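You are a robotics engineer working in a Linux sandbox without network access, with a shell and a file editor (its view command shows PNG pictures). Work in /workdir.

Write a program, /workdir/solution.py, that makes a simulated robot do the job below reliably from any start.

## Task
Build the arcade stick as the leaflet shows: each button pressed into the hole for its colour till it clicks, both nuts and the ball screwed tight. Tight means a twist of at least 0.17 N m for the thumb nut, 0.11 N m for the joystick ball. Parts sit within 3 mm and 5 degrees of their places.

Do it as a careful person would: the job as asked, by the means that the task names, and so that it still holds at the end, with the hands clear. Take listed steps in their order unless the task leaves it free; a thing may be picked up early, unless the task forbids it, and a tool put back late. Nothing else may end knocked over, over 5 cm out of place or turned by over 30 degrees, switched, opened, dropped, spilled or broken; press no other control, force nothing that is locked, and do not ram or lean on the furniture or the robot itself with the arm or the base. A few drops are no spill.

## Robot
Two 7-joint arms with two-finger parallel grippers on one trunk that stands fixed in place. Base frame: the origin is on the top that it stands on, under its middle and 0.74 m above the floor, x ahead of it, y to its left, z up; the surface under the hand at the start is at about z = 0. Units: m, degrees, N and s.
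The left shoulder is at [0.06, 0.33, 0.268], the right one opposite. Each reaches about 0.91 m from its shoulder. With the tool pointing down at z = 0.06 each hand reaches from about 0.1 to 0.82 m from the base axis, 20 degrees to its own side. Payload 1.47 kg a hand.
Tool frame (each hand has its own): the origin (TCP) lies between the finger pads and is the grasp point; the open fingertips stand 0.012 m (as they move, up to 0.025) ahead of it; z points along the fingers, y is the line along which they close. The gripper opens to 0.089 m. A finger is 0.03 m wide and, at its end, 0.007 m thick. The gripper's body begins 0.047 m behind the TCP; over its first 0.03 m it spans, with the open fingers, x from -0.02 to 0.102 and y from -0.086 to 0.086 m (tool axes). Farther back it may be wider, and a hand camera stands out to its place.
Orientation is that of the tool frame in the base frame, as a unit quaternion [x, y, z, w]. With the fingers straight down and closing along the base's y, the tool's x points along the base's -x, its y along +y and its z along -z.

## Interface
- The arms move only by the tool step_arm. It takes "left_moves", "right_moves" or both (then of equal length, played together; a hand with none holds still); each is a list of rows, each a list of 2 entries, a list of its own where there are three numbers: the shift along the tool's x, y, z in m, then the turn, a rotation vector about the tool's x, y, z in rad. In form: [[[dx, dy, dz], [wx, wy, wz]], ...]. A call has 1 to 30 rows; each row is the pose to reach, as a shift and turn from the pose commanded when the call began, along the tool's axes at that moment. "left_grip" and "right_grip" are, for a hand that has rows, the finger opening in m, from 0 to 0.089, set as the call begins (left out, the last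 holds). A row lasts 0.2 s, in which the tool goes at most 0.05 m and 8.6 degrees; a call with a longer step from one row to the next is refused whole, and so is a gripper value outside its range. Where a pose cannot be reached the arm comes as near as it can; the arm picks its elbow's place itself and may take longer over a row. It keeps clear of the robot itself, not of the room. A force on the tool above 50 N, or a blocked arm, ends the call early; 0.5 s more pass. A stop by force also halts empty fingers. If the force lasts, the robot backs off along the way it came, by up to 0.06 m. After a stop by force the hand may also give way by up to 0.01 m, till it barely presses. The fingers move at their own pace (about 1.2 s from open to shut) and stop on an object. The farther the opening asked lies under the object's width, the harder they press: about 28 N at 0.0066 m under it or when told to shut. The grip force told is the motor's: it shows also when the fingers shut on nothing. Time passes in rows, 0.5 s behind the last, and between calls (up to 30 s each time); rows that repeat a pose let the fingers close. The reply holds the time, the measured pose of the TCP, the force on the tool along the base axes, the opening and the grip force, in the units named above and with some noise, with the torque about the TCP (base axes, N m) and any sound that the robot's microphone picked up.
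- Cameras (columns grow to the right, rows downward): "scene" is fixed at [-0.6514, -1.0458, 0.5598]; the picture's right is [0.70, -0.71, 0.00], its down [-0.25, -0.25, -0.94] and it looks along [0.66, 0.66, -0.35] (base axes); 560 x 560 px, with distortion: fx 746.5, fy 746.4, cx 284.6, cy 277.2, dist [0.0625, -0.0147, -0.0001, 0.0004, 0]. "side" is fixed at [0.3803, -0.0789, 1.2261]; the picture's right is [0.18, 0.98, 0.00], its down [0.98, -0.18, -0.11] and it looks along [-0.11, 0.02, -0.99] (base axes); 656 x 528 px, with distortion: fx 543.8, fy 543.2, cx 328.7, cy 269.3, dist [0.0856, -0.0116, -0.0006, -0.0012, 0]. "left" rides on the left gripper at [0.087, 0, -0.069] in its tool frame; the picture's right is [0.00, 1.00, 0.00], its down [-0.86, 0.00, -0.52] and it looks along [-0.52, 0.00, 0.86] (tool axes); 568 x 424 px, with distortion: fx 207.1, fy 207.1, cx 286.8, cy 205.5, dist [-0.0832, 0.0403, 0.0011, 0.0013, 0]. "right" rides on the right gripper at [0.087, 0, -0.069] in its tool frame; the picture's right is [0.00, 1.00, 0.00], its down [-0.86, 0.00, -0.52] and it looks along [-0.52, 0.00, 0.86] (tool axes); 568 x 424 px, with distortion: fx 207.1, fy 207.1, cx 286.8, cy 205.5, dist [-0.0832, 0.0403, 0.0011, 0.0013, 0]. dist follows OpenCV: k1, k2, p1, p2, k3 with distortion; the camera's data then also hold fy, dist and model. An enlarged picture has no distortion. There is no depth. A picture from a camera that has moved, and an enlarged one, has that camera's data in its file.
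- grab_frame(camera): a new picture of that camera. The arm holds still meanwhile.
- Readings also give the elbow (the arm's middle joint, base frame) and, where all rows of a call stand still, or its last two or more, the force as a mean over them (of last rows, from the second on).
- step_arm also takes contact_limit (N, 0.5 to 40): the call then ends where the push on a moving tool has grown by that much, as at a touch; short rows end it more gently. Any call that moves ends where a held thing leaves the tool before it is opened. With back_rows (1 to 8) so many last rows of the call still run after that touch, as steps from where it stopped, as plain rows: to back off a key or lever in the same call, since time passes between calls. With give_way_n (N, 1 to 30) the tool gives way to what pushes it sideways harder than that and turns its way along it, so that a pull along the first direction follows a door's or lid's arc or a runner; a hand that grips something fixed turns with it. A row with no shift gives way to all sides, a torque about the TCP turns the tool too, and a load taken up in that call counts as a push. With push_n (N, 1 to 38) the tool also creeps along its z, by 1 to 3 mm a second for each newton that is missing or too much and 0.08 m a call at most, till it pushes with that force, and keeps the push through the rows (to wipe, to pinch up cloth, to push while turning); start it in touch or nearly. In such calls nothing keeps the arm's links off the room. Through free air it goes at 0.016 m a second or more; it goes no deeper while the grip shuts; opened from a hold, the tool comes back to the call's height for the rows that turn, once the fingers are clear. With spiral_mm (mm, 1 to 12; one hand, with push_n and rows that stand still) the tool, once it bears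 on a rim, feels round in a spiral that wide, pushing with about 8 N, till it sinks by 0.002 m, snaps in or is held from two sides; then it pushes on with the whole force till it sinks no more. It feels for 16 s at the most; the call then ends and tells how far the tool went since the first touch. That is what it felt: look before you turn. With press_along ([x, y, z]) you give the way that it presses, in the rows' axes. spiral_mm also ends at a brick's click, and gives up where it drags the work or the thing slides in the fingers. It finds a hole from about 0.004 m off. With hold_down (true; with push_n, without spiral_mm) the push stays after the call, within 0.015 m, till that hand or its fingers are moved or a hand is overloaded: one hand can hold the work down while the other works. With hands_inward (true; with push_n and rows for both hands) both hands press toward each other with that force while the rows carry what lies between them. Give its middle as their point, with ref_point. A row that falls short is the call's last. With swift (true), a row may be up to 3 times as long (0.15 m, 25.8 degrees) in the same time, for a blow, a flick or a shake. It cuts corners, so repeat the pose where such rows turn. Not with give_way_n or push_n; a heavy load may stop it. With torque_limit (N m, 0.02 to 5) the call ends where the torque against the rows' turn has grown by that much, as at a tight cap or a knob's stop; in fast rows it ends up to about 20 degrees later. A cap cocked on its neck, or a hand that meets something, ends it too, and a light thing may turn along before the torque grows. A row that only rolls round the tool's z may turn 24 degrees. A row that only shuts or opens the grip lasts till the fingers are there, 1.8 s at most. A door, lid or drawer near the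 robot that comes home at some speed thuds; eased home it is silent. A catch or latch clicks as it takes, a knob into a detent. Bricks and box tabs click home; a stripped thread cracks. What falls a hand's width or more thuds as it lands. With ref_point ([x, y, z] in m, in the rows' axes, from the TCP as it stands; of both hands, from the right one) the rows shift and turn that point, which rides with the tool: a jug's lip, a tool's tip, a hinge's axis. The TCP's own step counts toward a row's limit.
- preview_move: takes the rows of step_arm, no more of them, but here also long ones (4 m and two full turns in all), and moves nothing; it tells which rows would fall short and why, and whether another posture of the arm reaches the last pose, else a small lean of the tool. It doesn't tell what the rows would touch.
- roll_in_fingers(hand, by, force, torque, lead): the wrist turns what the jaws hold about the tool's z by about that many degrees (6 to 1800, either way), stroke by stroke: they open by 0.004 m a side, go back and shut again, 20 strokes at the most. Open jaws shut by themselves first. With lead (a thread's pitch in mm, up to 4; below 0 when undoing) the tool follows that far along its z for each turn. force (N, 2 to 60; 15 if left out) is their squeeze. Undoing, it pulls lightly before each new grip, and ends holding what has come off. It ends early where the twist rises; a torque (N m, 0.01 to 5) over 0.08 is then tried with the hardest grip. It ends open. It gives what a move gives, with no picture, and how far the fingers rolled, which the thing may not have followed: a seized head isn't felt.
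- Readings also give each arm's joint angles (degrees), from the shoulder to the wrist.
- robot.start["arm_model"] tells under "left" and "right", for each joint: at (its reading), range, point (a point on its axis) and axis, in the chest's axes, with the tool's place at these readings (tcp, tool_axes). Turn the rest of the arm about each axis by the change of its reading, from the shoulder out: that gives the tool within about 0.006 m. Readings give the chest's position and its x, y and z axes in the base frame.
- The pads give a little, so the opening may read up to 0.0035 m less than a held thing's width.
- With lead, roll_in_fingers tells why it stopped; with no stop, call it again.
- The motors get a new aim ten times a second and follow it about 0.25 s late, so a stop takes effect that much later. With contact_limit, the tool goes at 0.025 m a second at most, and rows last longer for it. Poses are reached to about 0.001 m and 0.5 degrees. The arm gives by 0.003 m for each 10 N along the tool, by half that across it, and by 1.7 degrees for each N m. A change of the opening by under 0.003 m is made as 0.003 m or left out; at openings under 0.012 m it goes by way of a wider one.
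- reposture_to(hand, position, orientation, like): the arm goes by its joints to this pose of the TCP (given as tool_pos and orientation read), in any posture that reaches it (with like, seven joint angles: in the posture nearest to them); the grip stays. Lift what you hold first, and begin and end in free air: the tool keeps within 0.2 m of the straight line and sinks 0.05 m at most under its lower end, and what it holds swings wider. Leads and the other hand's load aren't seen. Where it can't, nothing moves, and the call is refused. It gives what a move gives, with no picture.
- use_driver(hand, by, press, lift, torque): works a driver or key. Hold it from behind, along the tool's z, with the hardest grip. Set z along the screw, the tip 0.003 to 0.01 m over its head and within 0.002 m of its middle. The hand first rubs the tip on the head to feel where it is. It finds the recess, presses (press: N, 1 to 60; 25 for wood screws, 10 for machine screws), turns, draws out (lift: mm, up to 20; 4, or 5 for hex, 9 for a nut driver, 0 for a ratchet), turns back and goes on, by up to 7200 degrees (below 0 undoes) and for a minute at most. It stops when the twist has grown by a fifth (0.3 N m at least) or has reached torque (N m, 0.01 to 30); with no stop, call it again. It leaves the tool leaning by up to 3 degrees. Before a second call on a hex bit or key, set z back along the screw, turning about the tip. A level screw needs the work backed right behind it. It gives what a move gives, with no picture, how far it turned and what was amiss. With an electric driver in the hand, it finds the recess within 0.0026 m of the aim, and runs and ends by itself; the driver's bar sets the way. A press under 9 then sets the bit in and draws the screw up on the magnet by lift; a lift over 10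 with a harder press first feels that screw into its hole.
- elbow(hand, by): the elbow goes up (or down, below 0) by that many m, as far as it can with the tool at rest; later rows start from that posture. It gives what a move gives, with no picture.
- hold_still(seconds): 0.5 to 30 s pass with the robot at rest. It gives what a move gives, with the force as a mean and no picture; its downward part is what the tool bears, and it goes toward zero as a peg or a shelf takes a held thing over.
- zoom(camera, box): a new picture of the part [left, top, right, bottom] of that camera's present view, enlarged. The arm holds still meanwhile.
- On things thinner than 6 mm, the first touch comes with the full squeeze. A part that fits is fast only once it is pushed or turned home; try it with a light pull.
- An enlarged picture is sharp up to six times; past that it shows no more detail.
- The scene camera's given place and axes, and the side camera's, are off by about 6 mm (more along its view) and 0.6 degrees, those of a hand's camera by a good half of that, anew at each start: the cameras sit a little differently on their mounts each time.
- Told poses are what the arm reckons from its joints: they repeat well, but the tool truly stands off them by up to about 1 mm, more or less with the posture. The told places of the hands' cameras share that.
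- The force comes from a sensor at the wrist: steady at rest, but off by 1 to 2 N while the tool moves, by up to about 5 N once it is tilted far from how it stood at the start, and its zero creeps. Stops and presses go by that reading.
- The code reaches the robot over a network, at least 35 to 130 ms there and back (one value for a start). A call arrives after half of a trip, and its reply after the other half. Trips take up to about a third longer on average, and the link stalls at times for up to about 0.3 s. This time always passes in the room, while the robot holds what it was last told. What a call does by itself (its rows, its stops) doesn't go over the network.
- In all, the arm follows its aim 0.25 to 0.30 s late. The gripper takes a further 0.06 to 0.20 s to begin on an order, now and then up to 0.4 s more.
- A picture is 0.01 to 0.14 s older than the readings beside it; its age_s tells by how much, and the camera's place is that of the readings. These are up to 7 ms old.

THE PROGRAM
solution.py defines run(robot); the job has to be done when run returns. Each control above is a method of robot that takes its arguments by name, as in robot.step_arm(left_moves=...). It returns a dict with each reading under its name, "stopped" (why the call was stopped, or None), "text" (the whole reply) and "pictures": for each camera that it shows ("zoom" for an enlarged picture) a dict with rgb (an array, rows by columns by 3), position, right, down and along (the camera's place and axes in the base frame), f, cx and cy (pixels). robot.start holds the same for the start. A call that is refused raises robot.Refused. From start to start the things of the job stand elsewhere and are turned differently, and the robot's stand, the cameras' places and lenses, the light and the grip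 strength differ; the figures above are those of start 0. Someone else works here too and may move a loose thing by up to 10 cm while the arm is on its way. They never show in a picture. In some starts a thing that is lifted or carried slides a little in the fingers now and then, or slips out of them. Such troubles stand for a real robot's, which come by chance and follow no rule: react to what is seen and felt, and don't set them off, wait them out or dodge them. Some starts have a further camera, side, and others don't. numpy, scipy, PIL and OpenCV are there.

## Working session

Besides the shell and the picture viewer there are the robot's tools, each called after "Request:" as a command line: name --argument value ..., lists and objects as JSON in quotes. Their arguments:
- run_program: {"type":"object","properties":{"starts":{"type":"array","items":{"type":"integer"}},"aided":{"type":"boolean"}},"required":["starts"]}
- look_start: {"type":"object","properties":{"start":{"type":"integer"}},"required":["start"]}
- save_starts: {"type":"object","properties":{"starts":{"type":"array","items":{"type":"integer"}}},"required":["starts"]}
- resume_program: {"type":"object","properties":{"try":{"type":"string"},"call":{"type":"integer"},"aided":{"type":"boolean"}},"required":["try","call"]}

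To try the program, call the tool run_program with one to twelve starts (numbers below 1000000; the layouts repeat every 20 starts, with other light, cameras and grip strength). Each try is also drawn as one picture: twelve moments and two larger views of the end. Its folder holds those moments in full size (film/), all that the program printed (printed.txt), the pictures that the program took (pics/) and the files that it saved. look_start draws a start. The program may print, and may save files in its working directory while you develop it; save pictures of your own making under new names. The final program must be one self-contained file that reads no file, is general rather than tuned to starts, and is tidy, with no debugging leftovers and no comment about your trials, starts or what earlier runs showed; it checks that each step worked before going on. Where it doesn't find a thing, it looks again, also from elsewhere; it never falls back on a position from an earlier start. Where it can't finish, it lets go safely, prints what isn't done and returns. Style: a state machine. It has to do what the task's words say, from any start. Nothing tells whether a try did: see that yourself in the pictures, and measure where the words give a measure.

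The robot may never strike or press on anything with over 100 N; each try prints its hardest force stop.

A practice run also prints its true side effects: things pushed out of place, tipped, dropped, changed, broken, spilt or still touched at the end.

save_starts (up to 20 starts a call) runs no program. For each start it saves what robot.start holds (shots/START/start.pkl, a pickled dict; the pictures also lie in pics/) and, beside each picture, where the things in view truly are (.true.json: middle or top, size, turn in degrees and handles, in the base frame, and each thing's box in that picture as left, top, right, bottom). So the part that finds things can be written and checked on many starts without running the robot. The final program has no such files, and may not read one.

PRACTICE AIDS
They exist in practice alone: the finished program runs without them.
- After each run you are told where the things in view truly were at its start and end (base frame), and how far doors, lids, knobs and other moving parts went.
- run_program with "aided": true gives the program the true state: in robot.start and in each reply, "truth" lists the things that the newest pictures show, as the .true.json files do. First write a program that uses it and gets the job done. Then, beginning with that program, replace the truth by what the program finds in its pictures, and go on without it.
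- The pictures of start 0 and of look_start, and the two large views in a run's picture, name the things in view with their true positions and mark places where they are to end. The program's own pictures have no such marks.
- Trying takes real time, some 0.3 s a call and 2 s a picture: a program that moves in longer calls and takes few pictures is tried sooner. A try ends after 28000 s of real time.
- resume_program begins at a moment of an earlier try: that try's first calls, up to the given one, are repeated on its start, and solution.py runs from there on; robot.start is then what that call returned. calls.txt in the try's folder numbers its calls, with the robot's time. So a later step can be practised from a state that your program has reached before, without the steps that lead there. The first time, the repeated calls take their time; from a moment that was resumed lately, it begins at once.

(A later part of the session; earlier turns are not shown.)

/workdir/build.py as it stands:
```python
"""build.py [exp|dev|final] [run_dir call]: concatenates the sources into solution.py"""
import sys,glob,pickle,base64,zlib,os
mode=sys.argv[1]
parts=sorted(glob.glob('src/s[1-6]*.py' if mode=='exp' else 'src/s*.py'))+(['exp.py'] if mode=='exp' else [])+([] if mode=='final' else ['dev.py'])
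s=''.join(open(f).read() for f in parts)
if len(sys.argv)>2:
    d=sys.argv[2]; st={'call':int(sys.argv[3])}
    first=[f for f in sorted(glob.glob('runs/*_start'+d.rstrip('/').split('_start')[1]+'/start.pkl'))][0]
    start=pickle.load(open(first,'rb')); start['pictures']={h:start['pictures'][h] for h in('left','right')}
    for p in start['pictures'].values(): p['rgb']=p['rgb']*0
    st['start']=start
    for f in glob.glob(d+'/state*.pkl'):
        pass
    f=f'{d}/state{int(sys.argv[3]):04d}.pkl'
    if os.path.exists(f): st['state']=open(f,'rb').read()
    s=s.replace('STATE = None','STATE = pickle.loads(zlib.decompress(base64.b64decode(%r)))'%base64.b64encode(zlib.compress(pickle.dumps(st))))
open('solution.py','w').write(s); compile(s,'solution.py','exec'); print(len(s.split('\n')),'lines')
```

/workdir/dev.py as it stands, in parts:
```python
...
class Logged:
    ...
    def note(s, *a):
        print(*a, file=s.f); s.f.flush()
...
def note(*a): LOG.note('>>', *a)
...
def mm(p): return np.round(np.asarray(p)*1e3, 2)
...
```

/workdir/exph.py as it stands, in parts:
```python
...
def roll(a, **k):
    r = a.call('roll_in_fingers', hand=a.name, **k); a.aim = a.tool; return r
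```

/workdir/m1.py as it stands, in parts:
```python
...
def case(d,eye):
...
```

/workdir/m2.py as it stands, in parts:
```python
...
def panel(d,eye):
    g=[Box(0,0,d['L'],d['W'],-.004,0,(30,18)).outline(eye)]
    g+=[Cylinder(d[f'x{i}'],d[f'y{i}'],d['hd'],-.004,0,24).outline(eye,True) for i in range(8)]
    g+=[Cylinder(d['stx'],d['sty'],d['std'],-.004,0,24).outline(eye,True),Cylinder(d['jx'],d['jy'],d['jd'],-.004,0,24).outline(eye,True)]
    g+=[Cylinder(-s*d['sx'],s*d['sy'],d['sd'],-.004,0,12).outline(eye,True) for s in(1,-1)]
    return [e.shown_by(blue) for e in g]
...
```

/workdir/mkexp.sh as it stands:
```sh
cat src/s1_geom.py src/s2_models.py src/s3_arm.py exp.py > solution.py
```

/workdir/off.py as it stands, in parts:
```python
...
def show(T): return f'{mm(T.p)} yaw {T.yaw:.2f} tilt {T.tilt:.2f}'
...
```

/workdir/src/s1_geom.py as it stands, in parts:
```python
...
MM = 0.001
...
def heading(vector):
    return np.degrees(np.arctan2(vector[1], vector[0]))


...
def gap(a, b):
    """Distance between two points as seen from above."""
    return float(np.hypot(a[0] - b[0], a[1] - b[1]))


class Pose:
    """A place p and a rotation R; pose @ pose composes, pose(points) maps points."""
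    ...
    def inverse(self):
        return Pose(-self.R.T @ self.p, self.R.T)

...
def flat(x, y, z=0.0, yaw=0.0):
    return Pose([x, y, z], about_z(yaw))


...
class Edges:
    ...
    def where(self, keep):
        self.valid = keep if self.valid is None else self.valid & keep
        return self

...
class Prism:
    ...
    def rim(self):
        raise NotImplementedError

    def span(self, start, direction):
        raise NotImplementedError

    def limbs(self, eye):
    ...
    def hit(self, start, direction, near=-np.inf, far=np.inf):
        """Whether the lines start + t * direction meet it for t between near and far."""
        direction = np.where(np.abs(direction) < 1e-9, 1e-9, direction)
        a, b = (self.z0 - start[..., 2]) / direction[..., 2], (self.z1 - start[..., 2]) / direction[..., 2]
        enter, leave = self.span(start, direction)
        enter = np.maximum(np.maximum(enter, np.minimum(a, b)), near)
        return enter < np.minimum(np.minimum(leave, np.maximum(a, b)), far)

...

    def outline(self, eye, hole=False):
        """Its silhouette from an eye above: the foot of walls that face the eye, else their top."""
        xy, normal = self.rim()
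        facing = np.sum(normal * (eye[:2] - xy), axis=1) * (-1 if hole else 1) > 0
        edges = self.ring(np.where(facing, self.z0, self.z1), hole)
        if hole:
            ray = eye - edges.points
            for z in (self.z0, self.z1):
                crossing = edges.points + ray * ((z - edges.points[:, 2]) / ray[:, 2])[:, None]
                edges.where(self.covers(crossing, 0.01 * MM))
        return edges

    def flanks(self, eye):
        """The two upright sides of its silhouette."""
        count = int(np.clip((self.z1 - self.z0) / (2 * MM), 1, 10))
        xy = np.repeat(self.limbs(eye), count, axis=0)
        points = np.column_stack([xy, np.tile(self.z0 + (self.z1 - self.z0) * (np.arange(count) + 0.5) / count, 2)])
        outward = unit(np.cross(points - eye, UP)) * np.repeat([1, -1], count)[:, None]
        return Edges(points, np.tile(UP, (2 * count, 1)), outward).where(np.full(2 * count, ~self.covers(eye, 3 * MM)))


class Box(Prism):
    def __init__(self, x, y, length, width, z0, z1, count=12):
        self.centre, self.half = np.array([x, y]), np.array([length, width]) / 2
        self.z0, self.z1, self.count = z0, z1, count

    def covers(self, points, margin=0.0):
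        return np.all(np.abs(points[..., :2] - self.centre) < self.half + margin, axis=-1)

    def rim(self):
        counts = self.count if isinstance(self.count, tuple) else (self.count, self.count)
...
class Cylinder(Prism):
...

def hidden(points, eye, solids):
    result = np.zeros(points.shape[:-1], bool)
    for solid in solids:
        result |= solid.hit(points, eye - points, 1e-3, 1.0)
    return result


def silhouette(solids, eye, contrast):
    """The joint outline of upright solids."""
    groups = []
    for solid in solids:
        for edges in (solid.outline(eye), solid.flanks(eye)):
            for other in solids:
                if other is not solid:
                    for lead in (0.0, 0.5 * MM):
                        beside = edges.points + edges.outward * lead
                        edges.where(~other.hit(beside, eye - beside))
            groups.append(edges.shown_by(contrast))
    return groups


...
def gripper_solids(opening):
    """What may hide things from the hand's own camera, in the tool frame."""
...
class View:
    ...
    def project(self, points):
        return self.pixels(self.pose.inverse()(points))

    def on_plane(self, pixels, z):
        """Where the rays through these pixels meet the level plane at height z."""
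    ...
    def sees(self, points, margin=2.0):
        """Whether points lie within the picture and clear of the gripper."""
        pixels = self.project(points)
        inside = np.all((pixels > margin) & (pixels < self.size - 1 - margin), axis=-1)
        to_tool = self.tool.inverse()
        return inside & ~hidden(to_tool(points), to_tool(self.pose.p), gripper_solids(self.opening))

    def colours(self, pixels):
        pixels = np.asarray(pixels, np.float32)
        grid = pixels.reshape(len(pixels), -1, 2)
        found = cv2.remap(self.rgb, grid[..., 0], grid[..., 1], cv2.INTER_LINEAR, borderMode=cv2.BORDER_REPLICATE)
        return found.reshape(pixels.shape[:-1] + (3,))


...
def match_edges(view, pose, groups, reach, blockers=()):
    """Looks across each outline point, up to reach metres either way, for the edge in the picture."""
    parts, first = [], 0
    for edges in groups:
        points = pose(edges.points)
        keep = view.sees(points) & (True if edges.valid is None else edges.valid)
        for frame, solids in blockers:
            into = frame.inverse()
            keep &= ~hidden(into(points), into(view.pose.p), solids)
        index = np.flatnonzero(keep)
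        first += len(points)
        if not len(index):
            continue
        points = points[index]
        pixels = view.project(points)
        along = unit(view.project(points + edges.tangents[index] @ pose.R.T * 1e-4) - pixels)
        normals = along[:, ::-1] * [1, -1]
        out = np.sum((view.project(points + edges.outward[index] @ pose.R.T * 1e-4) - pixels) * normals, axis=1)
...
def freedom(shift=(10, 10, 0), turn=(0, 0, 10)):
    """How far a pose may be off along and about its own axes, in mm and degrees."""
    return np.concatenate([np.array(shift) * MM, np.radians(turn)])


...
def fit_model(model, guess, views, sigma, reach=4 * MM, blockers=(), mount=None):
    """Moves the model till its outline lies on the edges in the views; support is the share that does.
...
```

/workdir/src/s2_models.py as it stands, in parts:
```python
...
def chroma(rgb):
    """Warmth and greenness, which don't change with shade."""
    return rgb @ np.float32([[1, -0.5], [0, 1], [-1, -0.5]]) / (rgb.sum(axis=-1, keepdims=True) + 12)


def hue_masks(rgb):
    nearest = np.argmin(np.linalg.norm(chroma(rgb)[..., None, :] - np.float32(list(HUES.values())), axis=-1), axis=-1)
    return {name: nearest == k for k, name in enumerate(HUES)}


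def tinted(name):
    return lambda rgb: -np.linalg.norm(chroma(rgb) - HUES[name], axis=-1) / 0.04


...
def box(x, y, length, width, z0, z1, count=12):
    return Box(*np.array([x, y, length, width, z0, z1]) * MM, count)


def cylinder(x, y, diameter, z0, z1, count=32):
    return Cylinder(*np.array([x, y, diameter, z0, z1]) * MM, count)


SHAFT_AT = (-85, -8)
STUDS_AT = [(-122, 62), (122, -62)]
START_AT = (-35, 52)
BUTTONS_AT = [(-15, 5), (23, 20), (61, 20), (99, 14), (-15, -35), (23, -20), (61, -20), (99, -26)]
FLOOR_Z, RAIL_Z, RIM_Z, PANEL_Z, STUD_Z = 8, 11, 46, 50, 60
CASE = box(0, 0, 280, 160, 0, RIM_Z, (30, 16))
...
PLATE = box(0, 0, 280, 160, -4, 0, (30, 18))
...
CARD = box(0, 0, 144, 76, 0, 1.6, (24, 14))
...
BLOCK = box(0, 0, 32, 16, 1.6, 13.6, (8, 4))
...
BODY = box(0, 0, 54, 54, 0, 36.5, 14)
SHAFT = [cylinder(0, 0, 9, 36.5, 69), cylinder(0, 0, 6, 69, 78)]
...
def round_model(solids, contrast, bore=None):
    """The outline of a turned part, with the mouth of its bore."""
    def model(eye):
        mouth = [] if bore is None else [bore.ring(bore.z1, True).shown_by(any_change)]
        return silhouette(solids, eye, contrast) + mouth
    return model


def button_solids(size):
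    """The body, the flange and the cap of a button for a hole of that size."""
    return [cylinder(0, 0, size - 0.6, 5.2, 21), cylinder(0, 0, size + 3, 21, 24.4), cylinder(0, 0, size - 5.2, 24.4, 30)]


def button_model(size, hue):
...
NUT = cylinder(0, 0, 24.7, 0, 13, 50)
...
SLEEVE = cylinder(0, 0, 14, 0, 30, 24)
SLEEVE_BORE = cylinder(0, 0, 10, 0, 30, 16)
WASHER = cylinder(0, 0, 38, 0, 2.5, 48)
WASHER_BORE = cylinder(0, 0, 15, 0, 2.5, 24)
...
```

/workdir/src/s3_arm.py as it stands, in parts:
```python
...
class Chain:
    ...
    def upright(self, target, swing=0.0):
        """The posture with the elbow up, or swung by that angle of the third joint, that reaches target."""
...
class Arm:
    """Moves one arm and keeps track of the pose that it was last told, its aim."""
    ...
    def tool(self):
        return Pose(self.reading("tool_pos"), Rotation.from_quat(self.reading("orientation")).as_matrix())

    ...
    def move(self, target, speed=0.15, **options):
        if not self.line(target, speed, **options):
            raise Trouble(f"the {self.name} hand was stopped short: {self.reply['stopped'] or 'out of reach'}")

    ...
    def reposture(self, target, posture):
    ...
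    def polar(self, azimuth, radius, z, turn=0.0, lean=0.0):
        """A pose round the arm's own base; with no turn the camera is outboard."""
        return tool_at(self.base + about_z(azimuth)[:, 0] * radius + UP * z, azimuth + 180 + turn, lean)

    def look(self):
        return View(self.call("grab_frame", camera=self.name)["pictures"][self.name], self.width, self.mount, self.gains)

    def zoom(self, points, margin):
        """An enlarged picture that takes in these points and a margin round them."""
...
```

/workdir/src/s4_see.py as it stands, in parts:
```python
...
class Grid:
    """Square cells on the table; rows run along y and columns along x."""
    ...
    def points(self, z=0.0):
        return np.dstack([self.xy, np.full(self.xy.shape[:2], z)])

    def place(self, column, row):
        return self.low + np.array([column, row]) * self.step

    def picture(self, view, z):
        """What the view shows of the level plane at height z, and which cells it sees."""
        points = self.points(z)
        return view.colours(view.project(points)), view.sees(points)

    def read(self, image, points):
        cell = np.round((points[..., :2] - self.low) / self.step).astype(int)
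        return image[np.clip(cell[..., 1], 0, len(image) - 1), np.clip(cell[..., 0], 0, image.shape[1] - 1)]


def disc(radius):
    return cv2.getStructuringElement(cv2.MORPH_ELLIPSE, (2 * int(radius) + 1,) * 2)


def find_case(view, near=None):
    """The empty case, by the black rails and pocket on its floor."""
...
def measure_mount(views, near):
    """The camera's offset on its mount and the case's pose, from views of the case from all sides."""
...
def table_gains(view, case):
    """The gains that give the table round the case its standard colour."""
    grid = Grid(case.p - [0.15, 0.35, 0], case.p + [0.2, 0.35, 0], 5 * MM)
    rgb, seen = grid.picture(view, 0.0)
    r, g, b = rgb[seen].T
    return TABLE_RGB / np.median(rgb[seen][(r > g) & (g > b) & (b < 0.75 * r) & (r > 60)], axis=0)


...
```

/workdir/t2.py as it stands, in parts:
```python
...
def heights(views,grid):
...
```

View /workdir/my/a.png

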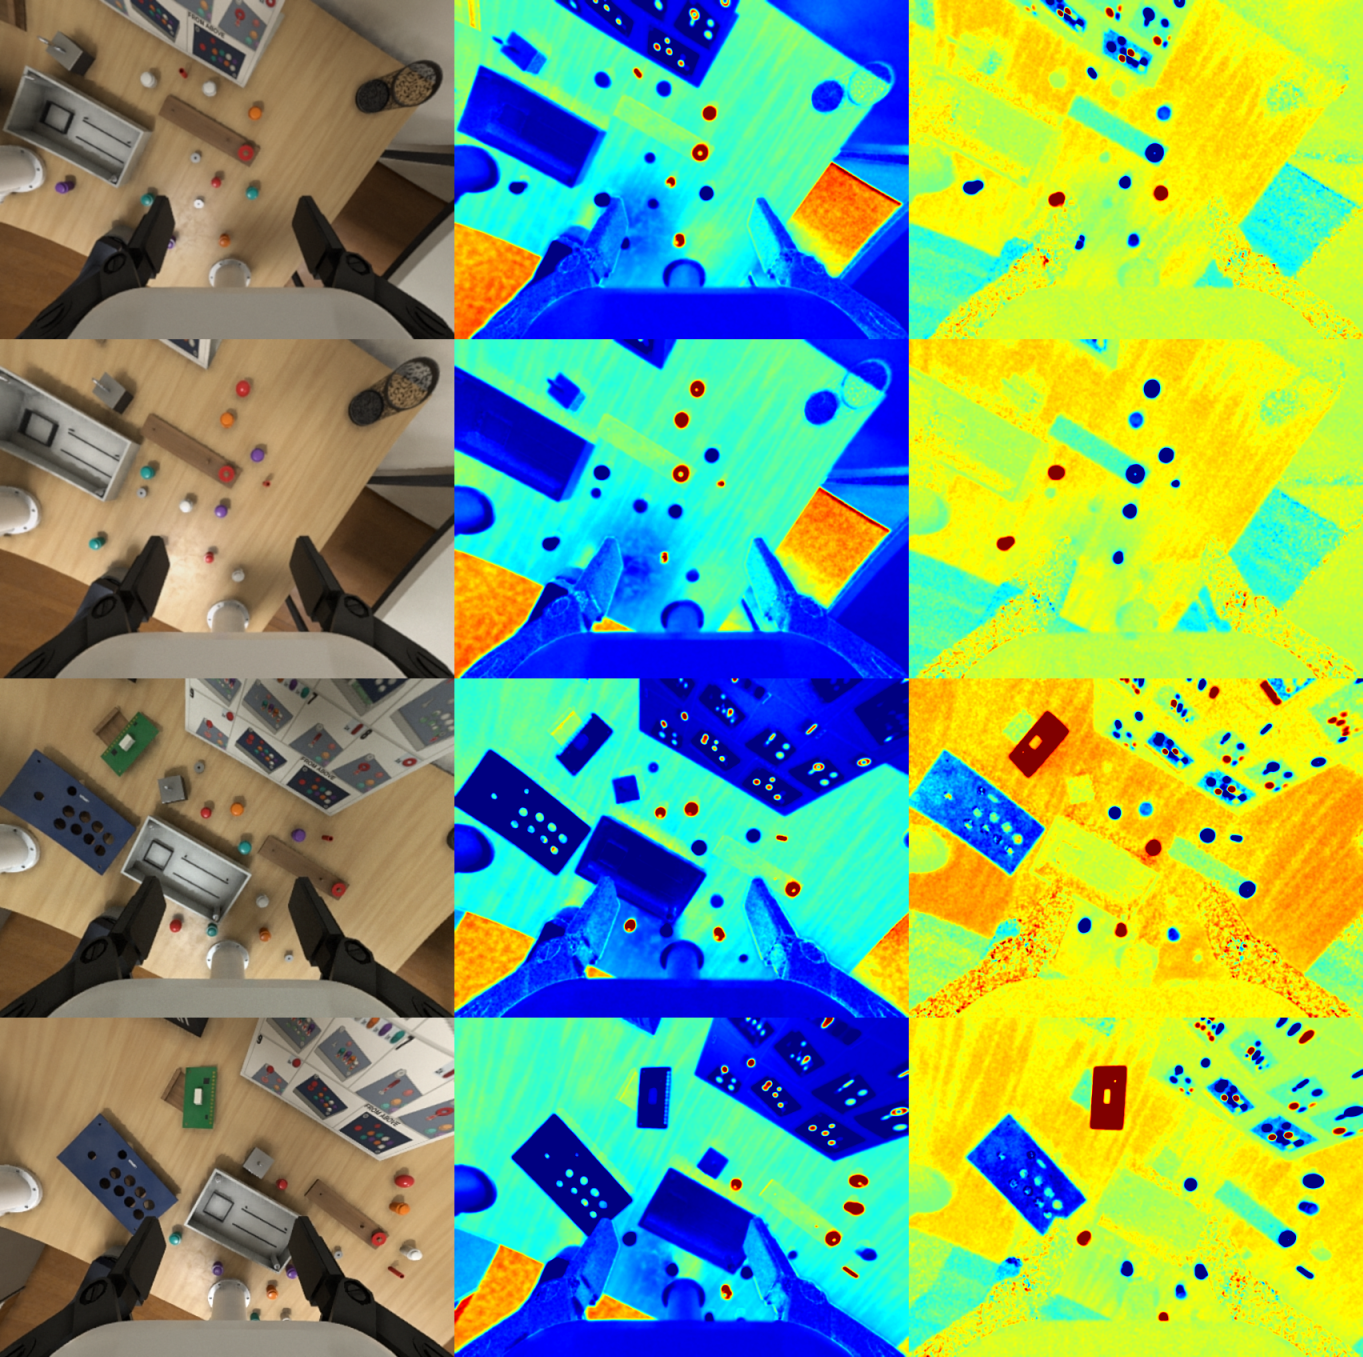

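```bash
cd /workdir; python3 - <<'E'
import re
s=open('src/s1_geom.py').read()
old=s[s.index('    def outline(self, eye, hole=False):'):s.index('    def flanks(self, eye):')]
new='''    def outline(self, eye, hole=False):
        """Its silhouette from an eye above: the foot of walls that face the eye, else their top."""
        xy, normal = self.rim()
        facing = np.sum(normal * (eye[:2] - xy), axis=1) * (-1 if hole else 1) > 0
        edges = self.ring(np.where(facing, self.z0, self.z1), hole)
        if hole:
            ray = eye - edges.points
            for z in (self.z0, self.z1):
                crossing = edges.points + ray * ((z - edges.points[:, 2]) / ray[:, 2])[:, None]
                edges.where(self.covers(crossing, 0.01 * MM))
        return edges

    def ends(self, eye):
        """What its two rims add to its silhouette, from an eye anywhere."""
        xy, normal = self.rim()
        facing = np.sum(normal * (eye[:2] - xy), axis=1) > 0
        return [self.ring(self.z0).where(facing != (eye[2] < self.z0)), self.ring(self.z1).where(facing != (eye[2] > self.z1))]

    def distance(self, points):
        """Roughly how far the points are from it; negative inside."""
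        return np.maximum(self.beside(points), np.maximum(points[..., 2] - self.z1, self.z0 - points[..., 2]))

    def covers(self, points, margin=0.0):
        return self.beside(points) < margin

    def skin(self):
        """Points on its rims and on the wall between them."""
        return np.concatenate([self.ring(z).points for z in np.linspace(self.z0, self.z1, 2 + int((self.z1 - self.z0) / 0.015))])

'''
s=s.replace(old,new)
s=s.replace('''    def covers(self, points, margin=0.0):
        return np.all(np.abs(points[..., :2] - self.centre) < self.half + margin, axis=-1)
''','''    def beside(self, points):
        return (np.abs(points[..., :2] - self.centre) - self.half).max(axis=-1)
''')
s=s.replace('''    def covers(self, points, margin=0.0):
        return np.linalg.norm(points[..., :2] - self.centre, axis=-1) < self.radius + margin
''','''    def beside(self, points):
        return np.linalg.norm(points[..., :2] - self.centre, axis=-1) - self.radius
''')
s=s.replace('''    def span(self, start, direction):
        raise NotImplementedError
''','''    def beside(self, points):
        """How far the points lie outside it as seen from above."""
        raise NotImplementedError

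    def span(self, start, direction):
        raise NotImplementedError
''')
s=s.replace("for edges in (solid.outline(eye), solid.flanks(eye)):","for edges in solid.ends(eye) + [solid.flanks(eye)]:")
s=s.replace('"""The joint outline of upright solids."""','"""The joint outline of solids that share an axis."""')
s=s.replace('''def hidden(points, eye, solids):
    result = np.zeros(points.shape[:-1], bool)
    for solid in solids:
        result |= solid.hit(points, eye - points, 1e-3, 1.0)
    return result
''','''def hidden(points, eye, solids):
    result = np.zeros(points.shape[:-1], bool)
    for solid in solids:
        result |= solid.hit(points, eye - points, 1e-3, 1.0)
    return result


def behind(points, eye, bodies):
    """Which points are hidden by the bodies, each a pose and the solids that stand at it."""
    result = np.zeros(points.shape[:-1], bool)
    for pose, solids in bodies:
        into = pose.inverse()
        result |= hidden(into(points), into(eye), solids)
    return result
''')
s=s.replace('''        to_tool = self.tool.inverse()
        return inside & ~hidden(to_tool(points), to_tool(self.pose.p), gripper_solids(self.opening))
''','''        return inside & ~behind(points, self.pose.p, [(self.tool, gripper_solids(self.opening))])
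''')
s=s.replace('''        keep = view.sees(points) & (True if edges.valid is None else edges.valid)
        for frame, solids in blockers:
            into = frame.inverse()
            keep &= ~hidden(into(points), into(view.pose.p), solids)
''','''        keep = view.sees(points) & ~behind(points, view.pose.p, blockers) & (True if edges.valid is None else edges.valid)
''')
open('src/s1_geom.py','w').write(s)

s=open('src/s2_models.py').read()
s+='''

@dataclass(eq=False)
class Kind:
    """A kind of part. Its frame lies in its foot; lengths without a unit are in mm."""
    name: str
    hue: str
    model: object
    hull: list
    width: float  # between the fingers
    opening: float  # of the fingers as they come
    tips: float  # height of the fingertips over its foot
    symmetry: int = 15  # a turn that leaves it the same
    rests: tuple = (0,)  # heights that it is commonly found at

    def skin(self):
        return np.concatenate([solid.skin() for solid in self.hull])


def button_kind(name, hue, size):
    return Kind(name, hue, button_model(size, hue), button_solids(size), size - 6, 45, 25)


BOARD = Kind("board", "green", board_model, [CARD, BLOCK], 16, 34, 4, 360)
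JOYSTICK = Kind("joystick", "grey", joystick_model, [BODY] + SHAFT, 54, 75, 20, 90)
PANEL = Kind("panel", "navy", panel_model, [PLATE], 0, 0, 0, 360)
THUMB_NUT = Kind("thumb nut", "grey", nut_model, [NUT], 24.5, 45, 4.5, rests=(0, 8))
START = button_kind("start button", "red", 24)
BUTTONS = {hue: button_kind(f"{hue} button".replace("grey", "white"), hue, 30) for hue in ("orange", "teal", "purple", "grey")}
SHAFT_SLEEVE = Kind("sleeve", "red", round_model([SLEEVE], tinted("red"), SLEEVE_BORE), [SLEEVE], 14, 40, 15, rests=(0, 8))
DUST_WASHER = Kind("washer", "red", round_model([WASHER], tinted("red"), WASHER_BORE), [WASHER], 38, 55, -1, rests=(0, 18))
BALL = Kind("ball", "red", ball_model, [cylinder(0, 0, 34.7, 0, 33.4)], 34, 55, 8)
SMALL_KINDS = [THUMB_NUT, START, *BUTTONS.values(), SHAFT_SLEEVE, DUST_WASHER, BALL]


@dataclass(eq=False)
class Part:
    kind: Kind
    pose: Pose

    @property
    def body(self):
        return self.pose, self.kind.hull

    def skin(self):
        return self.pose(self.kind.skin())
'''
open('src/s2_models.py','w').write(s)

s=open('src/s4_see.py').read()
s+='''


def wood_mask(rgb):
    """Smooth wood, even under glare."""
    tint = chroma(cv2.GaussianBlur(rgb, (0, 0), 0.8))
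    rough = cv2.morphologyEx(np.log(rgb.mean(axis=-1) + 8), cv2.MORPH_GRADIENT, disc(2)) > 0.3
    return (tint[..., 0] > 0.09) & (tint[..., 0] < 0.36) & (np.abs(tint[..., 1]) < 0.04) & ~rough


def blobs(view, bodies, radius=0.42):
    """Patches of one hue amid wood that are not these bodies, as (hue, place, area in square mm)."""
    grid = Grid(view.pose.p - radius, view.pose.p + radius, 2 * MM)
    rgb, seen = grid.picture(view, 15 * MM)
    free = seen & ~behind(grid.points(15 * MM), view.pose.p, bodies)
    masks, warmth = hue_masks(rgb), chroma(rgb)[..., 0]
    around = cv2.morphologyEx(np.minimum(cv2.GaussianBlur(warmth, (0, 0), 1.5), 0.17), cv2.MORPH_CLOSE, disc(12))
    plain = masks["grey"] | masks["wood"]
    masks["grey"] = plain & (warmth < np.maximum(0.6 * around, 0.05))
    masks["wood"] = plain & ~masks["grey"]
    for hue in ("orange", "teal", "purple", "red", "grey"):
        count, labels, stats, centres = cv2.connectedComponentsWithStats(
            cv2.morphologyEx(np.uint8(masks[hue] & free), cv2.MORPH_OPEN, disc(2)))
        for k in range(1, count):
            area = stats[k, cv2.CC_STAT_AREA] * 4
            if not {"red": 100, "grey": 250}.get(hue, 500) < area < (5000 if hue == "grey" else 2000):
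                continue
            blob = np.uint8(labels == k)
            ring = cv2.dilate(blob, disc(6)) > cv2.dilate(blob, disc(2))
            if seen[ring].mean() > 0.9 and masks["wood"][ring].mean() > 0.4:
                yield hue, np.append(grid.place(*centres[k]), 15 * MM), area


def identify(hue, place, area, view):
    """The part that an enlarged view shows at a blob, or None."""
    kinds = [JOYSTICK] if area > 2000 else [kind for kind in SMALL_KINDS if kind.hue == hue]
    found = []
    for kind in kinds:
        for rest in kind.rests:
            middle = {THUMB_NUT: 13, DUST_WASHER: 2, JOYSTICK: 25}.get(kind, 17)
            foot = view.on_plane(view.project(place), (rest + middle) * MM)[:2]
            for yaw in range(0, 90, 15) if kind is JOYSTICK else [0]:
                sigma = freedom((6, 6, 2), (0, 0, 10 if kind is JOYSTICK else 0))
                fit = fit_model(kind.model, flat(*foot, rest * MM, yaw), [view], sigma, 6 * MM)
                found.append((fit.support * (fit.count > 20), Part(kind, fit.pose)))
    support, part = max(found, key=lambda entry: entry[0])
    return part if support > 0.65 else None


def leaflet_plans(view):
    """Points round each dark blue patch that may be the leaflet's plan of the panel."""
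    mask = cv2.morphologyEx(np.uint8(hue_masks(cv2.GaussianBlur(view.rgb, (0, 0), 1))["navy"]), cv2.MORPH_CLOSE, disc(2))
    for outline in cv2.findContours(mask, cv2.RETR_EXTERNAL, cv2.CHAIN_APPROX_SIMPLE)[0]:
        corners = view.on_plane(cv2.boxPoints(cv2.minAreaRect(outline)), 50 * MM)
        if cv2.contourArea(outline) > 1200 and gap(corners[0], corners[2]) < 0.22 and view.sees(corners).all():
            yield corners


def read_plan(view):
    """The hues of the buttons, in the order of BUTTONS_AT, from an enlarged view of the plan; or None."""
    level = np.uint8(np.clip(cv2.GaussianBlur(view.rgb, (0, 0), 1.5).mean(axis=-1), 0, 255))
    mask = cv2.morphologyEx(cv2.threshold(level, 0, 1, cv2.THRESH_BINARY_INV | cv2.THRESH_OTSU)[1], cv2.MORPH_OPEN, disc(5))
    plate = np.float32([[-140, 80], [140, 80], [140, -80], [-140, -80]])
    ring = Cylinder(0, 0, 12, 0, 0, 12).rim()[0]
    spots = np.float32([ring + at for at in [SHAFT_AT, START_AT] + BUTTONS_AT])
    for outline in cv2.findContours(mask, cv2.RETR_EXTERNAL, cv2.CHAIN_APPROX_SIMPLE)[0]:
        hull = cv2.convexHull(outline)
        quad = np.float32(cv2.approxPolyDP(hull, 0.04 * cv2.arcLength(hull, True), True)[:, 0])
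        for turn in range(4) if len(quad) == 4 else []:
            pixels = cv2.perspectiveTransform(spots, cv2.getPerspectiveTransform(plate, np.roll(quad, turn, axis=0)))
            masks = hue_masks(view.colours(pixels))
            hues = [next((hue for hue in masks if masks[hue][k].mean() > 0.8), None) for k in range(len(spots))]
            if hues[:2] == ["red", "red"] and all(hues.count(hue) == 2 for hue in BUTTONS):
                return hues[2:]
    return None
'''
open('src/s4_see.py','w').write(s)
E
cat > src/s5_scene.py <<'E'


# ---------------------------------------------------------------- what stands where

LEVELS = np.array([0, 10, 20, 30, 40, 50, 65, 80, 100, 125, 150, 200]) * MM
CASE_HULL = [CASE] + [cylinder(*at, 6, RIM_Z, STUD_Z) for at in STUDS_AT]


class Scene:
    """The case, the loose and the seated parts, and a bound on the height of everything else."""

    def __init__(self, bases):
        self.grid = Grid((-0.25, -1.1), (0.95, 1.1), 4 * MM)
        self.heights = np.full(self.grid.xy.shape[:2], LEVELS[-1])
        self.table = np.zeros(self.heights.shape, bool)
        self.room = None
        self.robot = [(Pose(base), [cylinder(0, 0, 135, 0, 25), cylinder(0, 0, 110, 0, 350)]) for base in bases]
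        self.robot.append((Pose(), [box(-10, 0, 110, 80, 0, 45), cylinder(0, 0, 40, 0, 900)]))
        self.case = None
        self.loose = []
        self.seated = []

    def carve(self, view):
        """Nothing is higher than a ray that reaches the wood."""
        pixels = np.stack(np.meshgrid(*(np.arange(0, size, 4) + 1.5 for size in view.size)), axis=-1)
        clear = cv2.resize(np.uint8(view.sees(view.on_plane(pixels, 0))), view.size, interpolation=cv2.INTER_NEAREST)
        wood = cv2.erode(np.uint8(wood_mask(view.rgb)) & cv2.erode(clear, disc(4)), disc(1))
        table = wood & (chroma(cv2.GaussianBlur(view.rgb, (0, 0), 1.5))[..., 1] > 0.003)
        for z in LEVELS:
            pixels = np.float32(view.project(self.grid.points(z)))
            free = cv2.remap(wood, pixels, None, cv2.INTER_NEAREST) > 0
            self.heights[free] = np.minimum(self.heights[free], z)
            if z == 0:
                self.table |= cv2.remap(table, pixels, None, cv2.INTER_NEAREST) > 0
        self.room = None

    def erase(self, pose, solids):
        """A known body takes the place of the heights round it."""
        local = pose.inverse()(self.grid.points(pose.p[2]))
        for solid in solids:
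            self.heights[solid.covers(local, 20 * MM)] = 0
        self.room = None

    def add(self, part):
        self.loose = [other for other in self.loose if gap(other.pose.p, part.pose.p) > 15 * MM] + [part]
        self.erase(*part.body)

    def assembly(self):
        """The bodies of the parts in their seats."""
        return [(self.case @ part.pose, part.kind.hull) for part in self.seated]

    def bodies(self, but=None):
        return (self.robot + [(self.case, CASE_HULL)] + self.assembly()
                + [part.body for part in self.loose if part is not but])

    def clearance(self, points, bodies):
        """How far each set of points, along the last but one axis, is from the bodies and from unknown things."""
        if self.room is None:
            self.room = np.dstack([cv2.distanceTransform(np.uint8(self.heights <= z), cv2.DIST_L2, 3)
                                   for z in LEVELS]) * self.grid.step
        unknown = np.maximum(self.grid.read(self.room, points), points[..., 2:] - LEVELS).min(axis=-1)
        known = np.full(unknown.shape, 0.1)
        for pose, solids in bodies:
            near = np.linalg.norm(points[..., :2] - pose.p[:2], axis=-1) < 0.22
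            local = pose.inverse()(points[near])
            for solid in solids:
                known[near] = np.minimum(known[near], solid.distance(local))
        return known.min(axis=-1), unknown.min(axis=-1)
E
cat > exp.py <<'E'

def go(a, T): a.reposture(T, a.chain.upright(T))
def run(robot):
    L, R = Arm(robot, 'left'), Arm(robot, 'right'); scene = Scene([L.base, R.base])
    for a in (R, L):
        a.move(Pose(a.polar(heading(a.aim.p-a.base), min(0.38, gap(a.aim.p, a.base)), 0.33).p, a.aim.R))
    go(R, R.polar(-65, .38, .33))
    for az in (-65, -35, -80):
        go(L, L.polar(az, .36, .33, 0, 22)); case = find_case(L.look())
        if case: break
    park = {L: L.polar(np.degrees(np.arcsin(np.clip((case.p[1]+.45-.33)/.38, -.1, .95))), .38, .33), R: R.polar(-65, .38, .33)}
    hues = None; big = {}
    for a in (L, R):
        d = case.p-a.base; r = np.clip(gap(case.p, a.base), .27, .56); vs = []
        for turn, z in ((0, .24), (120, .24), (60, .15), (-60, .15), (-120, .24)):
            go(a, a.polar(heading(d), r, z, turn)); vs.append(a.look())
        a.mount, case = measure_mount(vs, case); a.gains = table_gains(vs[0], case); scene.case = case
        note(a.name, 'mount', mm(a.mount[:3]), np.degrees(a.mount[3:]).round(2), show(case), a.gains)
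        s = 1 if a is L else -1
        for az in range(-75, 101, 25):
            T = a.polar(s*az, .36, .33, 0, 22)
            if abs(T.p[1]-case.p[1]) > .55: continue
            go(a, T); v = a.look(); scene.carve(v)
            for kind, find in ((PANEL, find_panel), (BOARD, find_board)):
                if kind not in big:
                    f = find(v)
                    if f.support > .6: big[kind] = f; scene.add(Part(kind, f.pose)); note(kind.name, show(f.pose), f.support)
            for c in leaflet_plans(v) if hues is None else []:
                hues = hues or read_plan(a.zoom(c, 8*MM)); note('plan', hues)
            for hue, p, area in blobs(v, scene.robot+[(case, CASE_HULL)]+[q.body for q in scene.loose if q.kind in big]):
                if p[0] < -.08 or min(gap(p, b.base) for b in (L, R)) > .72: continue
                if any(q.kind.hue == hue and gap(q.pose.p, p) < .02+.015*(q.kind is JOYSTICK) for q in scene.loose): continue
                part = identify(hue, p, area, a.zoom(p, (40+25*(area > 2000))*MM)); note('blob', hue, mm(p), area, part and (part.kind.name, show(part.pose)))
                if part: scene.add(part)
        go(a, park[a])
    pickle.dump(({a.name: (a.mount, a.gains) for a in (L, R)}, (case.p, case.R)), open('cal.pkl', 'wb'))
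    import collections
    print(hues, dict(collections.Counter(q.kind.name for q in scene.loose)))
E
python3 build.py exp
```

```text
1176 lines
```

Request:
run_program --starts '[42,47,49,51,53,57]'

```text
start 42: the program ran to its end; ended at 96 s after 122 calls; force stops 0; side effects: none; picture: runs/022_start42/film.png
truly, at the start (base frame, m): circuit board middle [0.48, 0.474, 0.019], turned -164.0 degrees; joystick unit middle [0.514, 0.356, 0.039], turned -65.0 degrees; button panel middle [0.219, 0.598, 0.026], turned -81.0 degrees; shaft sleeve middle [0.523, 0.031, 0.015], turned -67.0 degrees; dust washer middle [0.45, -0.153, 0.019], turned -91.0 degrees; thumb nut middle [0.382, -0.137, 0.007], turned 82.0 degrees; thumb nut middle [0.525, 0.197, 0.007], turned 8.0 degrees; orange arcade button middle [0.245, -0.046, 0.015], turned -171.0 degrees; teal arcade button middle [0.133, -0.158, 0.015], turned -66.0 degrees; white arcade button middle [0.216, 0.051, 0.015], turned 109.0 degrees; purple arcade button middle [0.518, 0.076, 0.015], turned -173.0 degrees; teal arcade button middle [0.259, -0.151, 0.015], turned -5.0 degrees; purple arcade button middle [0.545, -0.206, 0.015], turned 169.0 degrees; orange arcade button middle [0.428, 0.166, 0.015], turned -21.0 degrees; white arcade button middle [0.358, -0.061, 0.015], turned -116.0 degrees; start button middle [0.389, 0.054, 0.015], turned -179.0 degrees
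truly, at the end (base frame, m): circuit board middle [0.48, 0.474, 0.019], turned -164.0 degrees; joystick unit middle [0.514, 0.356, 0.039], turned -65.0 degrees; button panel middle [0.219, 0.598, 0.026], turned -81.0 degrees; shaft sleeve middle [0.523, 0.031, 0.015], turned -67.0 degrees; dust washer middle [0.45, -0.153, 0.019], turned -91.0 degrees; thumb nut middle [0.382, -0.137, 0.007], turned 82.0 degrees; thumb nut middle [0.525, 0.197, 0.007], turned 8.0 degrees; orange arcade button middle [0.245, -0.046, 0.015], turned -171.0 degrees; teal arcade button middle [0.133, -0.158, 0.015], turned -66.0 degrees; white arcade button middle [0.216, 0.051, 0.015], turned 109.0 degrees; purple arcade button middle [0.518, 0.076, 0.015], turned -173.0 degrees; teal arcade button middle [0.259, -0.151, 0.015], turned -5.0 degrees; purple arcade button middle [0.545, -0.206, 0.015], turned 169.0 degrees; orange arcade button middle [0.428, 0.166, 0.015], turned -21.0 degrees; white arcade button middle [0.358, -0.061, 0.015], turned -116.0 degrees; start button middle [0.389, 0.054, 0.015], turned -179.0 degrees
None {'orange button': 2, 'teal button': 2, 'purple button': 2, 'washer': 1, 'ball': 1, 'sleeve': 1, 'start button': 1, 'white button': 2, 'board': 1, 'panel': 1, 'thumb nut': 2}

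start 47: the program ran to its end; ended at 75 s after 90 calls; force stops 0; side effects: none; picture: runs/022_start47/film.png
truly, at the start (base frame, m): circuit board middle [0.481, 0.465, 0.014], turned 87.0 degrees; joystick unit middle [0.434, 0.092, 0.039], turned -170.0 degrees; button panel middle [0.247, 0.396, 0.026], turned -98.0 degrees; shaft sleeve middle [0.257, -0.298, 0.015], turned 140.0 degrees; dust washer middle [0.449, -0.382, 0.019], turned -92.0 degrees; thumb nut middle [0.267, -0.252, 0.007], turned -134.0 degrees; thumb nut middle [0.156, -0.128, 0.007], turned -85.0 degrees; orange arcade button middle [0.53, -0.112, 0.015], turned -134.0 degrees; teal arcade button middle [0.141, 0.047, 0.015], turned 120.0 degrees; white arcade button middle [0.308, -0.381, 0.015], turned 178.0 degrees; purple arcade button middle [0.522, -0.002, 0.015], turned 49.0 degrees; teal arcade button middle [0.099, -0.03, 0.015], turned 141.0 degrees; purple arcade button middle [0.263, -0.187, 0.015], turned -63.0 degrees; orange arcade button middle [0.193, -0.218, 0.015], turned -167.0 degrees; white arcade button middle [0.383, -0.265, 0.015], turned -74.0 degrees; start button middle [0.368, -0.202, 0.015], turned 140.0 degrees
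truly, at the end (base frame, m): circuit board middle [0.481, 0.465, 0.014], turned 87.0 degrees; joystick unit middle [0.434, 0.092, 0.039], turned -170.0 degrees; button panel middle [0.247, 0.396, 0.026], turned -98.0 degrees; shaft sleeve middle [0.257, -0.298, 0.015], turned 140.0 degrees; dust washer middle [0.449, -0.382, 0.019], turned -92.0 degrees; thumb nut middle [0.267, -0.252, 0.007], turned -134.0 degrees; thumb nut middle [0.156, -0.128, 0.007], turned -85.0 degrees; orange arcade button middle [0.53, -0.112, 0.015], turned -134.0 degrees; teal arcade button middle [0.141, 0.047, 0.015], turned 120.0 degrees; white arcade button middle [0.308, -0.381, 0.015], turned 178.0 degrees; purple arcade button middle [0.522, -0.002, 0.015], turned 49.0 degrees; teal arcade button middle [0.099, -0.03, 0.015], turned 141.0 degrees; purple arcade button middle [0.263, -0.187, 0.015], turned -63.0 degrees; orange arcade button middle [0.193, -0.218, 0.015], turned -167.0 degrees; white arcade button middle [0.383, -0.265, 0.015], turned -74.0 degrees; start button middle [0.368, -0.202, 0.015], turned 140.0 degrees
['orange', 'teal', 'grey', 'purple', 'teal', 'purple', 'orange', 'grey'] {'orange button': 2, 'teal button': 2, 'purple button': 2, 'sleeve': 1, 'start button': 1, 'white button': 2, 'thumb nut': 2, 'joystick': 1, 'board': 1, 'panel': 1, 'washer': 1, 'ball': 1}

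start 49: the program ran to its end; ended at 79 s after 98 calls; force stops 0; side effects: none; picture: runs/022_start49/film.png
truly, at the start (base frame, m): circuit board middle [0.503, 0.007, 0.019], turned 26.0 degrees; joystick unit middle [0.439, -0.192, 0.039], turned 86.0 degrees; button panel middle [0.232, 0.09, 0.026], turned -110.0 degrees; shaft sleeve middle [0.375, -0.697, 0.015], turned 13.0 degrees; dust washer middle [0.431, -0.589, 0.019], turned -96.0 degrees; thumb nut middle [0.351, -0.427, 0.007], turned 148.0 degrees; thumb nut middle [0.336, -0.527, 0.007], turned 140.0 degrees; orange arcade button middle [0.143, -0.425, 0.015], turned -104.0 degrees; teal arcade button middle [0.158, -0.108, 0.015], turned -177.0 degrees; white arcade button middle [0.081, -0.516, 0.015], turned 47.0 degrees; purple arcade button middle [0.229, -0.437, 0.015], turned 85.0 degrees; teal arcade button middle [0.033, -0.436, 0.015], turned 81.0 degrees; purple arcade button middle [0.135, -0.251, 0.015], turned 162.0 degrees; orange arcade button middle [0.529, -0.585, 0.015], turned 39.0 degrees; white arcade button middle [0.443, -0.692, 0.015], turned -110.0 degrees; start button middle [0.425, -0.272, 0.015], turned -11.0 degrees
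truly, at the end (base frame, m): circuit board middle [0.503, 0.007, 0.019], turned 26.0 degrees; joystick unit middle [0.439, -0.192, 0.039], turned 86.0 degrees; button panel middle [0.232, 0.09, 0.026], turned -110.0 degrees; shaft sleeve middle [0.375, -0.697, 0.015], turned 13.0 degrees; dust washer middle [0.431, -0.589, 0.019], turned -96.0 degrees; thumb nut middle [0.351, -0.427, 0.007], turned 148.0 degrees; thumb nut middle [0.336, -0.527, 0.007], turned 140.0 degrees; orange arcade button middle [0.143, -0.425, 0.015], turned -104.0 degrees; teal arcade button middle [0.158, -0.108, 0.015], turned -177.0 degrees; white arcade button middle [0.081, -0.516, 0.015], turned 47.0 degrees; purple arcade button middle [0.229, -0.437, 0.015], turned 85.0 degrees; teal arcade button middle [0.033, -0.436, 0.015], turned 81.0 degrees; purple arcade button middle [0.135, -0.251, 0.015], turned 162.0 degrees; orange arcade button middle [0.529, -0.585, 0.015], turned 39.0 degrees; white arcade button middle [0.443, -0.692, 0.015], turned -110.0 degrees; start button middle [0.425, -0.272, 0.015], turned -11.0 degrees
None {'panel': 1, 'board': 1, 'teal button': 2, 'purple button': 2, 'start button': 1, 'joystick': 1, 'ball': 1, 'orange button': 2, 'sleeve': 1, 'washer': 1, 'white button': 2, 'thumb nut': 2}

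start 51: the program ran to its end; ended at 19 s after 12 calls; force stops 0; side effects: none; picture: runs/022_start51/film.png
truly, at the start (base frame, m): circuit board middle [0.416, -0.02, 0.019], turned 97.0 degrees; joystick unit middle [0.443, -0.178, 0.039], turned -157.0 degrees; button panel middle [0.244, 0.136, 0.026], turned -100.0 degrees; shaft sleeve middle [0.275, -0.375, 0.015], turned 135.0 degrees; dust washer middle [0.408, -0.541, 0.019], turned -87.0 degrees; thumb nut middle [0.154, -0.449, 0.007], turned 43.0 degrees; thumb nut middle [0.309, -0.466, 0.007], turned -104.0 degrees; orange arcade button middle [0.503, -0.334, 0.015], turned 92.0 degrees; teal arcade button middle [0.221, -0.426, 0.015], turned -52.0 degrees; white arcade button middle [0.426, -0.71, 0.015], turned -38.0 degrees; purple arcade button middle [0.292, -0.676, 0.015], turned 111.0 degrees; teal arcade button middle [0.024, -0.625, 0.015], turned -64.0 degrees; purple arcade button middle [0.094, -0.151, 0.015], turned 65.0 degrees; orange arcade button middle [0.192, -0.693, 0.015], turned -34.0 degrees; white arcade button middle [0.072, -0.487, 0.015], turned -54.0 degrees; start button middle [0.524, -0.537, 0.015], turned 21.0 degrees
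truly, at the end (base frame, m): circuit board middle [0.416, -0.02, 0.019], turned 97.0 degrees; joystick unit middle [0.443, -0.178, 0.039], turned -157.0 degrees; button panel middle [0.244, 0.136, 0.026], turned -100.0 degrees; shaft sleeve middle [0.275, -0.375, 0.015], turned 135.0 degrees; dust washer middle [0.408, -0.541, 0.019], turned -87.0 degrees; thumb nut middle [0.154, -0.449, 0.007], turned 43.0 degrees; thumb nut middle [0.309, -0.466, 0.007], turned -104.0 degrees; orange arcade button middle [0.503, -0.334, 0.015], turned 92.0 degrees; teal arcade button middle [0.221, -0.426, 0.015], turned -52.0 degrees; white arcade button middle [0.426, -0.71, 0.015], turned -38.0 degrees; purple arcade button middle [0.292, -0.676, 0.015], turned 111.0 degrees; teal arcade button middle [0.024, -0.625, 0.015], turned -64.0 degrees; purple arcade button middle [0.094, -0.151, 0.015], turned 65.0 degrees; orange arcade button middle [0.192, -0.693, 0.015], turned -34.0 degrees; white arcade button middle [0.072, -0.487, 0.015], turned -54.0 degrees; start button middle [0.524, -0.537, 0.015], turned 21.0 degrees
; nothing moved

During handling of the above exception, another exception occurred:

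Traceback (most recent call last):
  File "solution.py", line 1173, in run
    try: _run(r)
         ~~~~^^^
  File "solution.py", line 1104, in run
    go(a, a.polar(heading(d), r, z, turn)); vs.append(a.look())
    ~~^^^^^^^^^^^^^^^^^^^^^^^^^^^^^^^^^^^^
  File "solution.py", line 1090, in go
    def go(a, T): a.reposture(T, a.chain.upright(T))
                  ~~~~~~~~~~~^^^^^^^^^^^^^^^^^^^^^^^
  File "solution.py", line 812, in reposture
    reply = self.call("reposture_to", hand=self.name, position=target.p.tolist(),
  File "solution.py", line 777, in call
    raise Trouble(f"{control} was refused: {refusal}")
<run_path>.Trouble: reposture_to was refused: it found no way there; nothing moved

start 53: the program ran to its end; ended at 78 s after 90 calls; force stops 0; side effects: none; picture: runs/022_start53/film.png
truly, at the start (base frame, m): circuit board middle [0.496, 0.359, 0.019], turned -76.0 degrees; joystick unit middle [0.484, 0.128, 0.039], turned -139.0 degrees; button panel middle [0.298, 0.502, 0.026], turned -98.0 degrees; shaft sleeve middle [0.456, -0.115, 0.023], turned -132.0 degrees; dust washer middle [0.454, -0.225, 0.019], turned -90.0 degrees; thumb nut middle [0.47, -0.29, 0.007], turned -59.0 degrees; thumb nut middle [0.491, 0.045, 0.007], turned -80.0 degrees; orange arcade button middle [0.108, -0.004, 0.015], turned -65.0 degrees; teal arcade button middle [0.269, -0.097, 0.015], turned -67.0 degrees; white arcade button middle [0.31, -0.3, 0.015], turned 66.0 degrees; purple arcade button middle [0.36, -0.18, 0.015], turned -61.0 degrees; teal arcade button middle [0.4, -0.308, 0.015], turned 53.0 degrees; purple arcade button middle [0.594, -0.129, 0.015], turned 114.0 degrees; orange arcade button middle [0.171,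 0.167, 0.015], turned 116.0 degrees; white arcade button middle [0.123, -0.166, 0.015], turned -60.0 degrees; start button middle [0.363, -0.056, 0.015], turned 142.0 degrees
truly, at the end (base frame, m): circuit board middle [0.496, 0.359, 0.019], turned -76.0 degrees; joystick unit middle [0.484, 0.128, 0.039], turned -139.0 degrees; button panel middle [0.298, 0.502, 0.026], turned -98.0 degrees; shaft sleeve middle [0.456, -0.115, 0.023], turned -132.0 degrees; dust washer middle [0.454, -0.225, 0.019], turned -90.0 degrees; thumb nut middle [0.47, -0.29, 0.007], turned -59.0 degrees; thumb nut middle [0.491, 0.045, 0.007], turned -80.0 degrees; orange arcade button middle [0.108, -0.004, 0.015], turned -65.0 degrees; teal arcade button middle [0.269, -0.097, 0.015], turned -67.0 degrees; white arcade button middle [0.31, -0.3, 0.015], turned 66.0 degrees; purple arcade button middle [0.36, -0.18, 0.015], turned -61.0 degrees; teal arcade button middle [0.4, -0.308, 0.015], turned 53.0 degrees; purple arcade button middle [0.594, -0.129, 0.015], turned 114.0 degrees; orange arcade button middle [0.171, 0.167, 0.015], turned 116.0 degrees; white arcade button middle [0.123, -0.166, 0.015], turned -60.0 degrees; start button middle [0.363, -0.056, 0.015], turned 142.0 degrees
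['orange', 'teal', 'grey', 'purple', 'teal', 'purple', 'orange', 'grey'] {'orange button': 2, 'teal button': 2, 'purple button': 2, 'washer': 1, 'ball': 1, 'sleeve': 1, 'start button': 1, 'white button': 2, 'thumb nut': 2, 'joystick': 1, 'board': 1, 'panel': 1}

start 57: the program ran to its end; ended at 79 s after 85 calls; force stops 0; side effects: none; picture: runs/022_start57/film.png
truly, at the start (base frame, m): circuit board middle [0.507, 0.458, 0.018], turned 179.0 degrees; joystick unit middle [0.135, 0.096, 0.039], turned 3.0 degrees; button panel middle [0.305, 0.497, 0.026], turned -100.0 degrees; shaft sleeve middle [0.215, -0.058, 0.015], turned -173.0 degrees; dust washer middle [0.432, -0.232, 0.019], turned -94.0 degrees; thumb nut middle [0.058, -0.232, 0.007], turned 61.0 degrees; thumb nut middle [0.187, -0.192, 0.007], turned 95.0 degrees; orange arcade button middle [0.476, 0.15, 0.015], turned -148.0 degrees; teal arcade button middle [0.292, -0.125, 0.015], turned -158.0 degrees; white arcade button middle [0.34, -0.263, 0.015], turned -97.0 degrees; purple arcade button middle [0.385, -0.348, 0.015], turned -45.0 degrees; teal arcade button middle [0.113, 0.008, 0.015], turned -161.0 degrees; purple arcade button middle [0.259, -0.043, 0.015], turned 16.0 degrees; orange arcade button middle [0.28, -0.261, 0.015], turned -147.0 degrees; white arcade button middle [0.597, -0.1, 0.015], turned 121.0 degrees; start button middle [0.447, 0.047, 0.015], turned 33.0 degrees
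truly, at the end (base frame, m): circuit board middle [0.507, 0.458, 0.018], turned 179.0 degrees; joystick unit middle [0.135, 0.096, 0.039], turned 3.0 degrees; button panel middle [0.305, 0.497, 0.026], turned -100.0 degrees; shaft sleeve middle [0.215, -0.058, 0.015], turned -173.0 degrees; dust washer middle [0.432, -0.232, 0.019], turned -94.0 degrees; thumb nut middle [0.058, -0.232, 0.007], turned 61.0 degrees; thumb nut middle [0.187, -0.192, 0.007], turned 95.0 degrees; orange arcade button middle [0.476, 0.15, 0.015], turned -148.0 degrees; teal arcade button middle [0.292, -0.125, 0.015], turned -158.0 degrees; white arcade button middle [0.34, -0.263, 0.015], turned -97.0 degrees; purple arcade button middle [0.385, -0.348, 0.015], turned -45.0 degrees; teal arcade button middle [0.113, 0.008, 0.015], turned -161.0 degrees; purple arcade button middle [0.259, -0.043, 0.015], turned 16.0 degrees; orange arcade button middle [0.28, -0.261, 0.015], turned -147.0 degrees; white arcade button middle [0.597, -0.1, 0.015], turned 121.0 degrees; start button middle [0.447, 0.047, 0.015], turned 33.0 degrees
['orange', 'teal', 'grey', 'purple', 'teal', 'purple', 'orange', 'grey'] {'orange button': 2, 'teal button': 2, 'purple button': 2, 'washer': 1, 'ball': 1, 'sleeve': 1, 'start button': 1, 'white button': 2, 'thumb nut': 2, 'joystick': 1, 'board': 1, 'panel': 1}
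```

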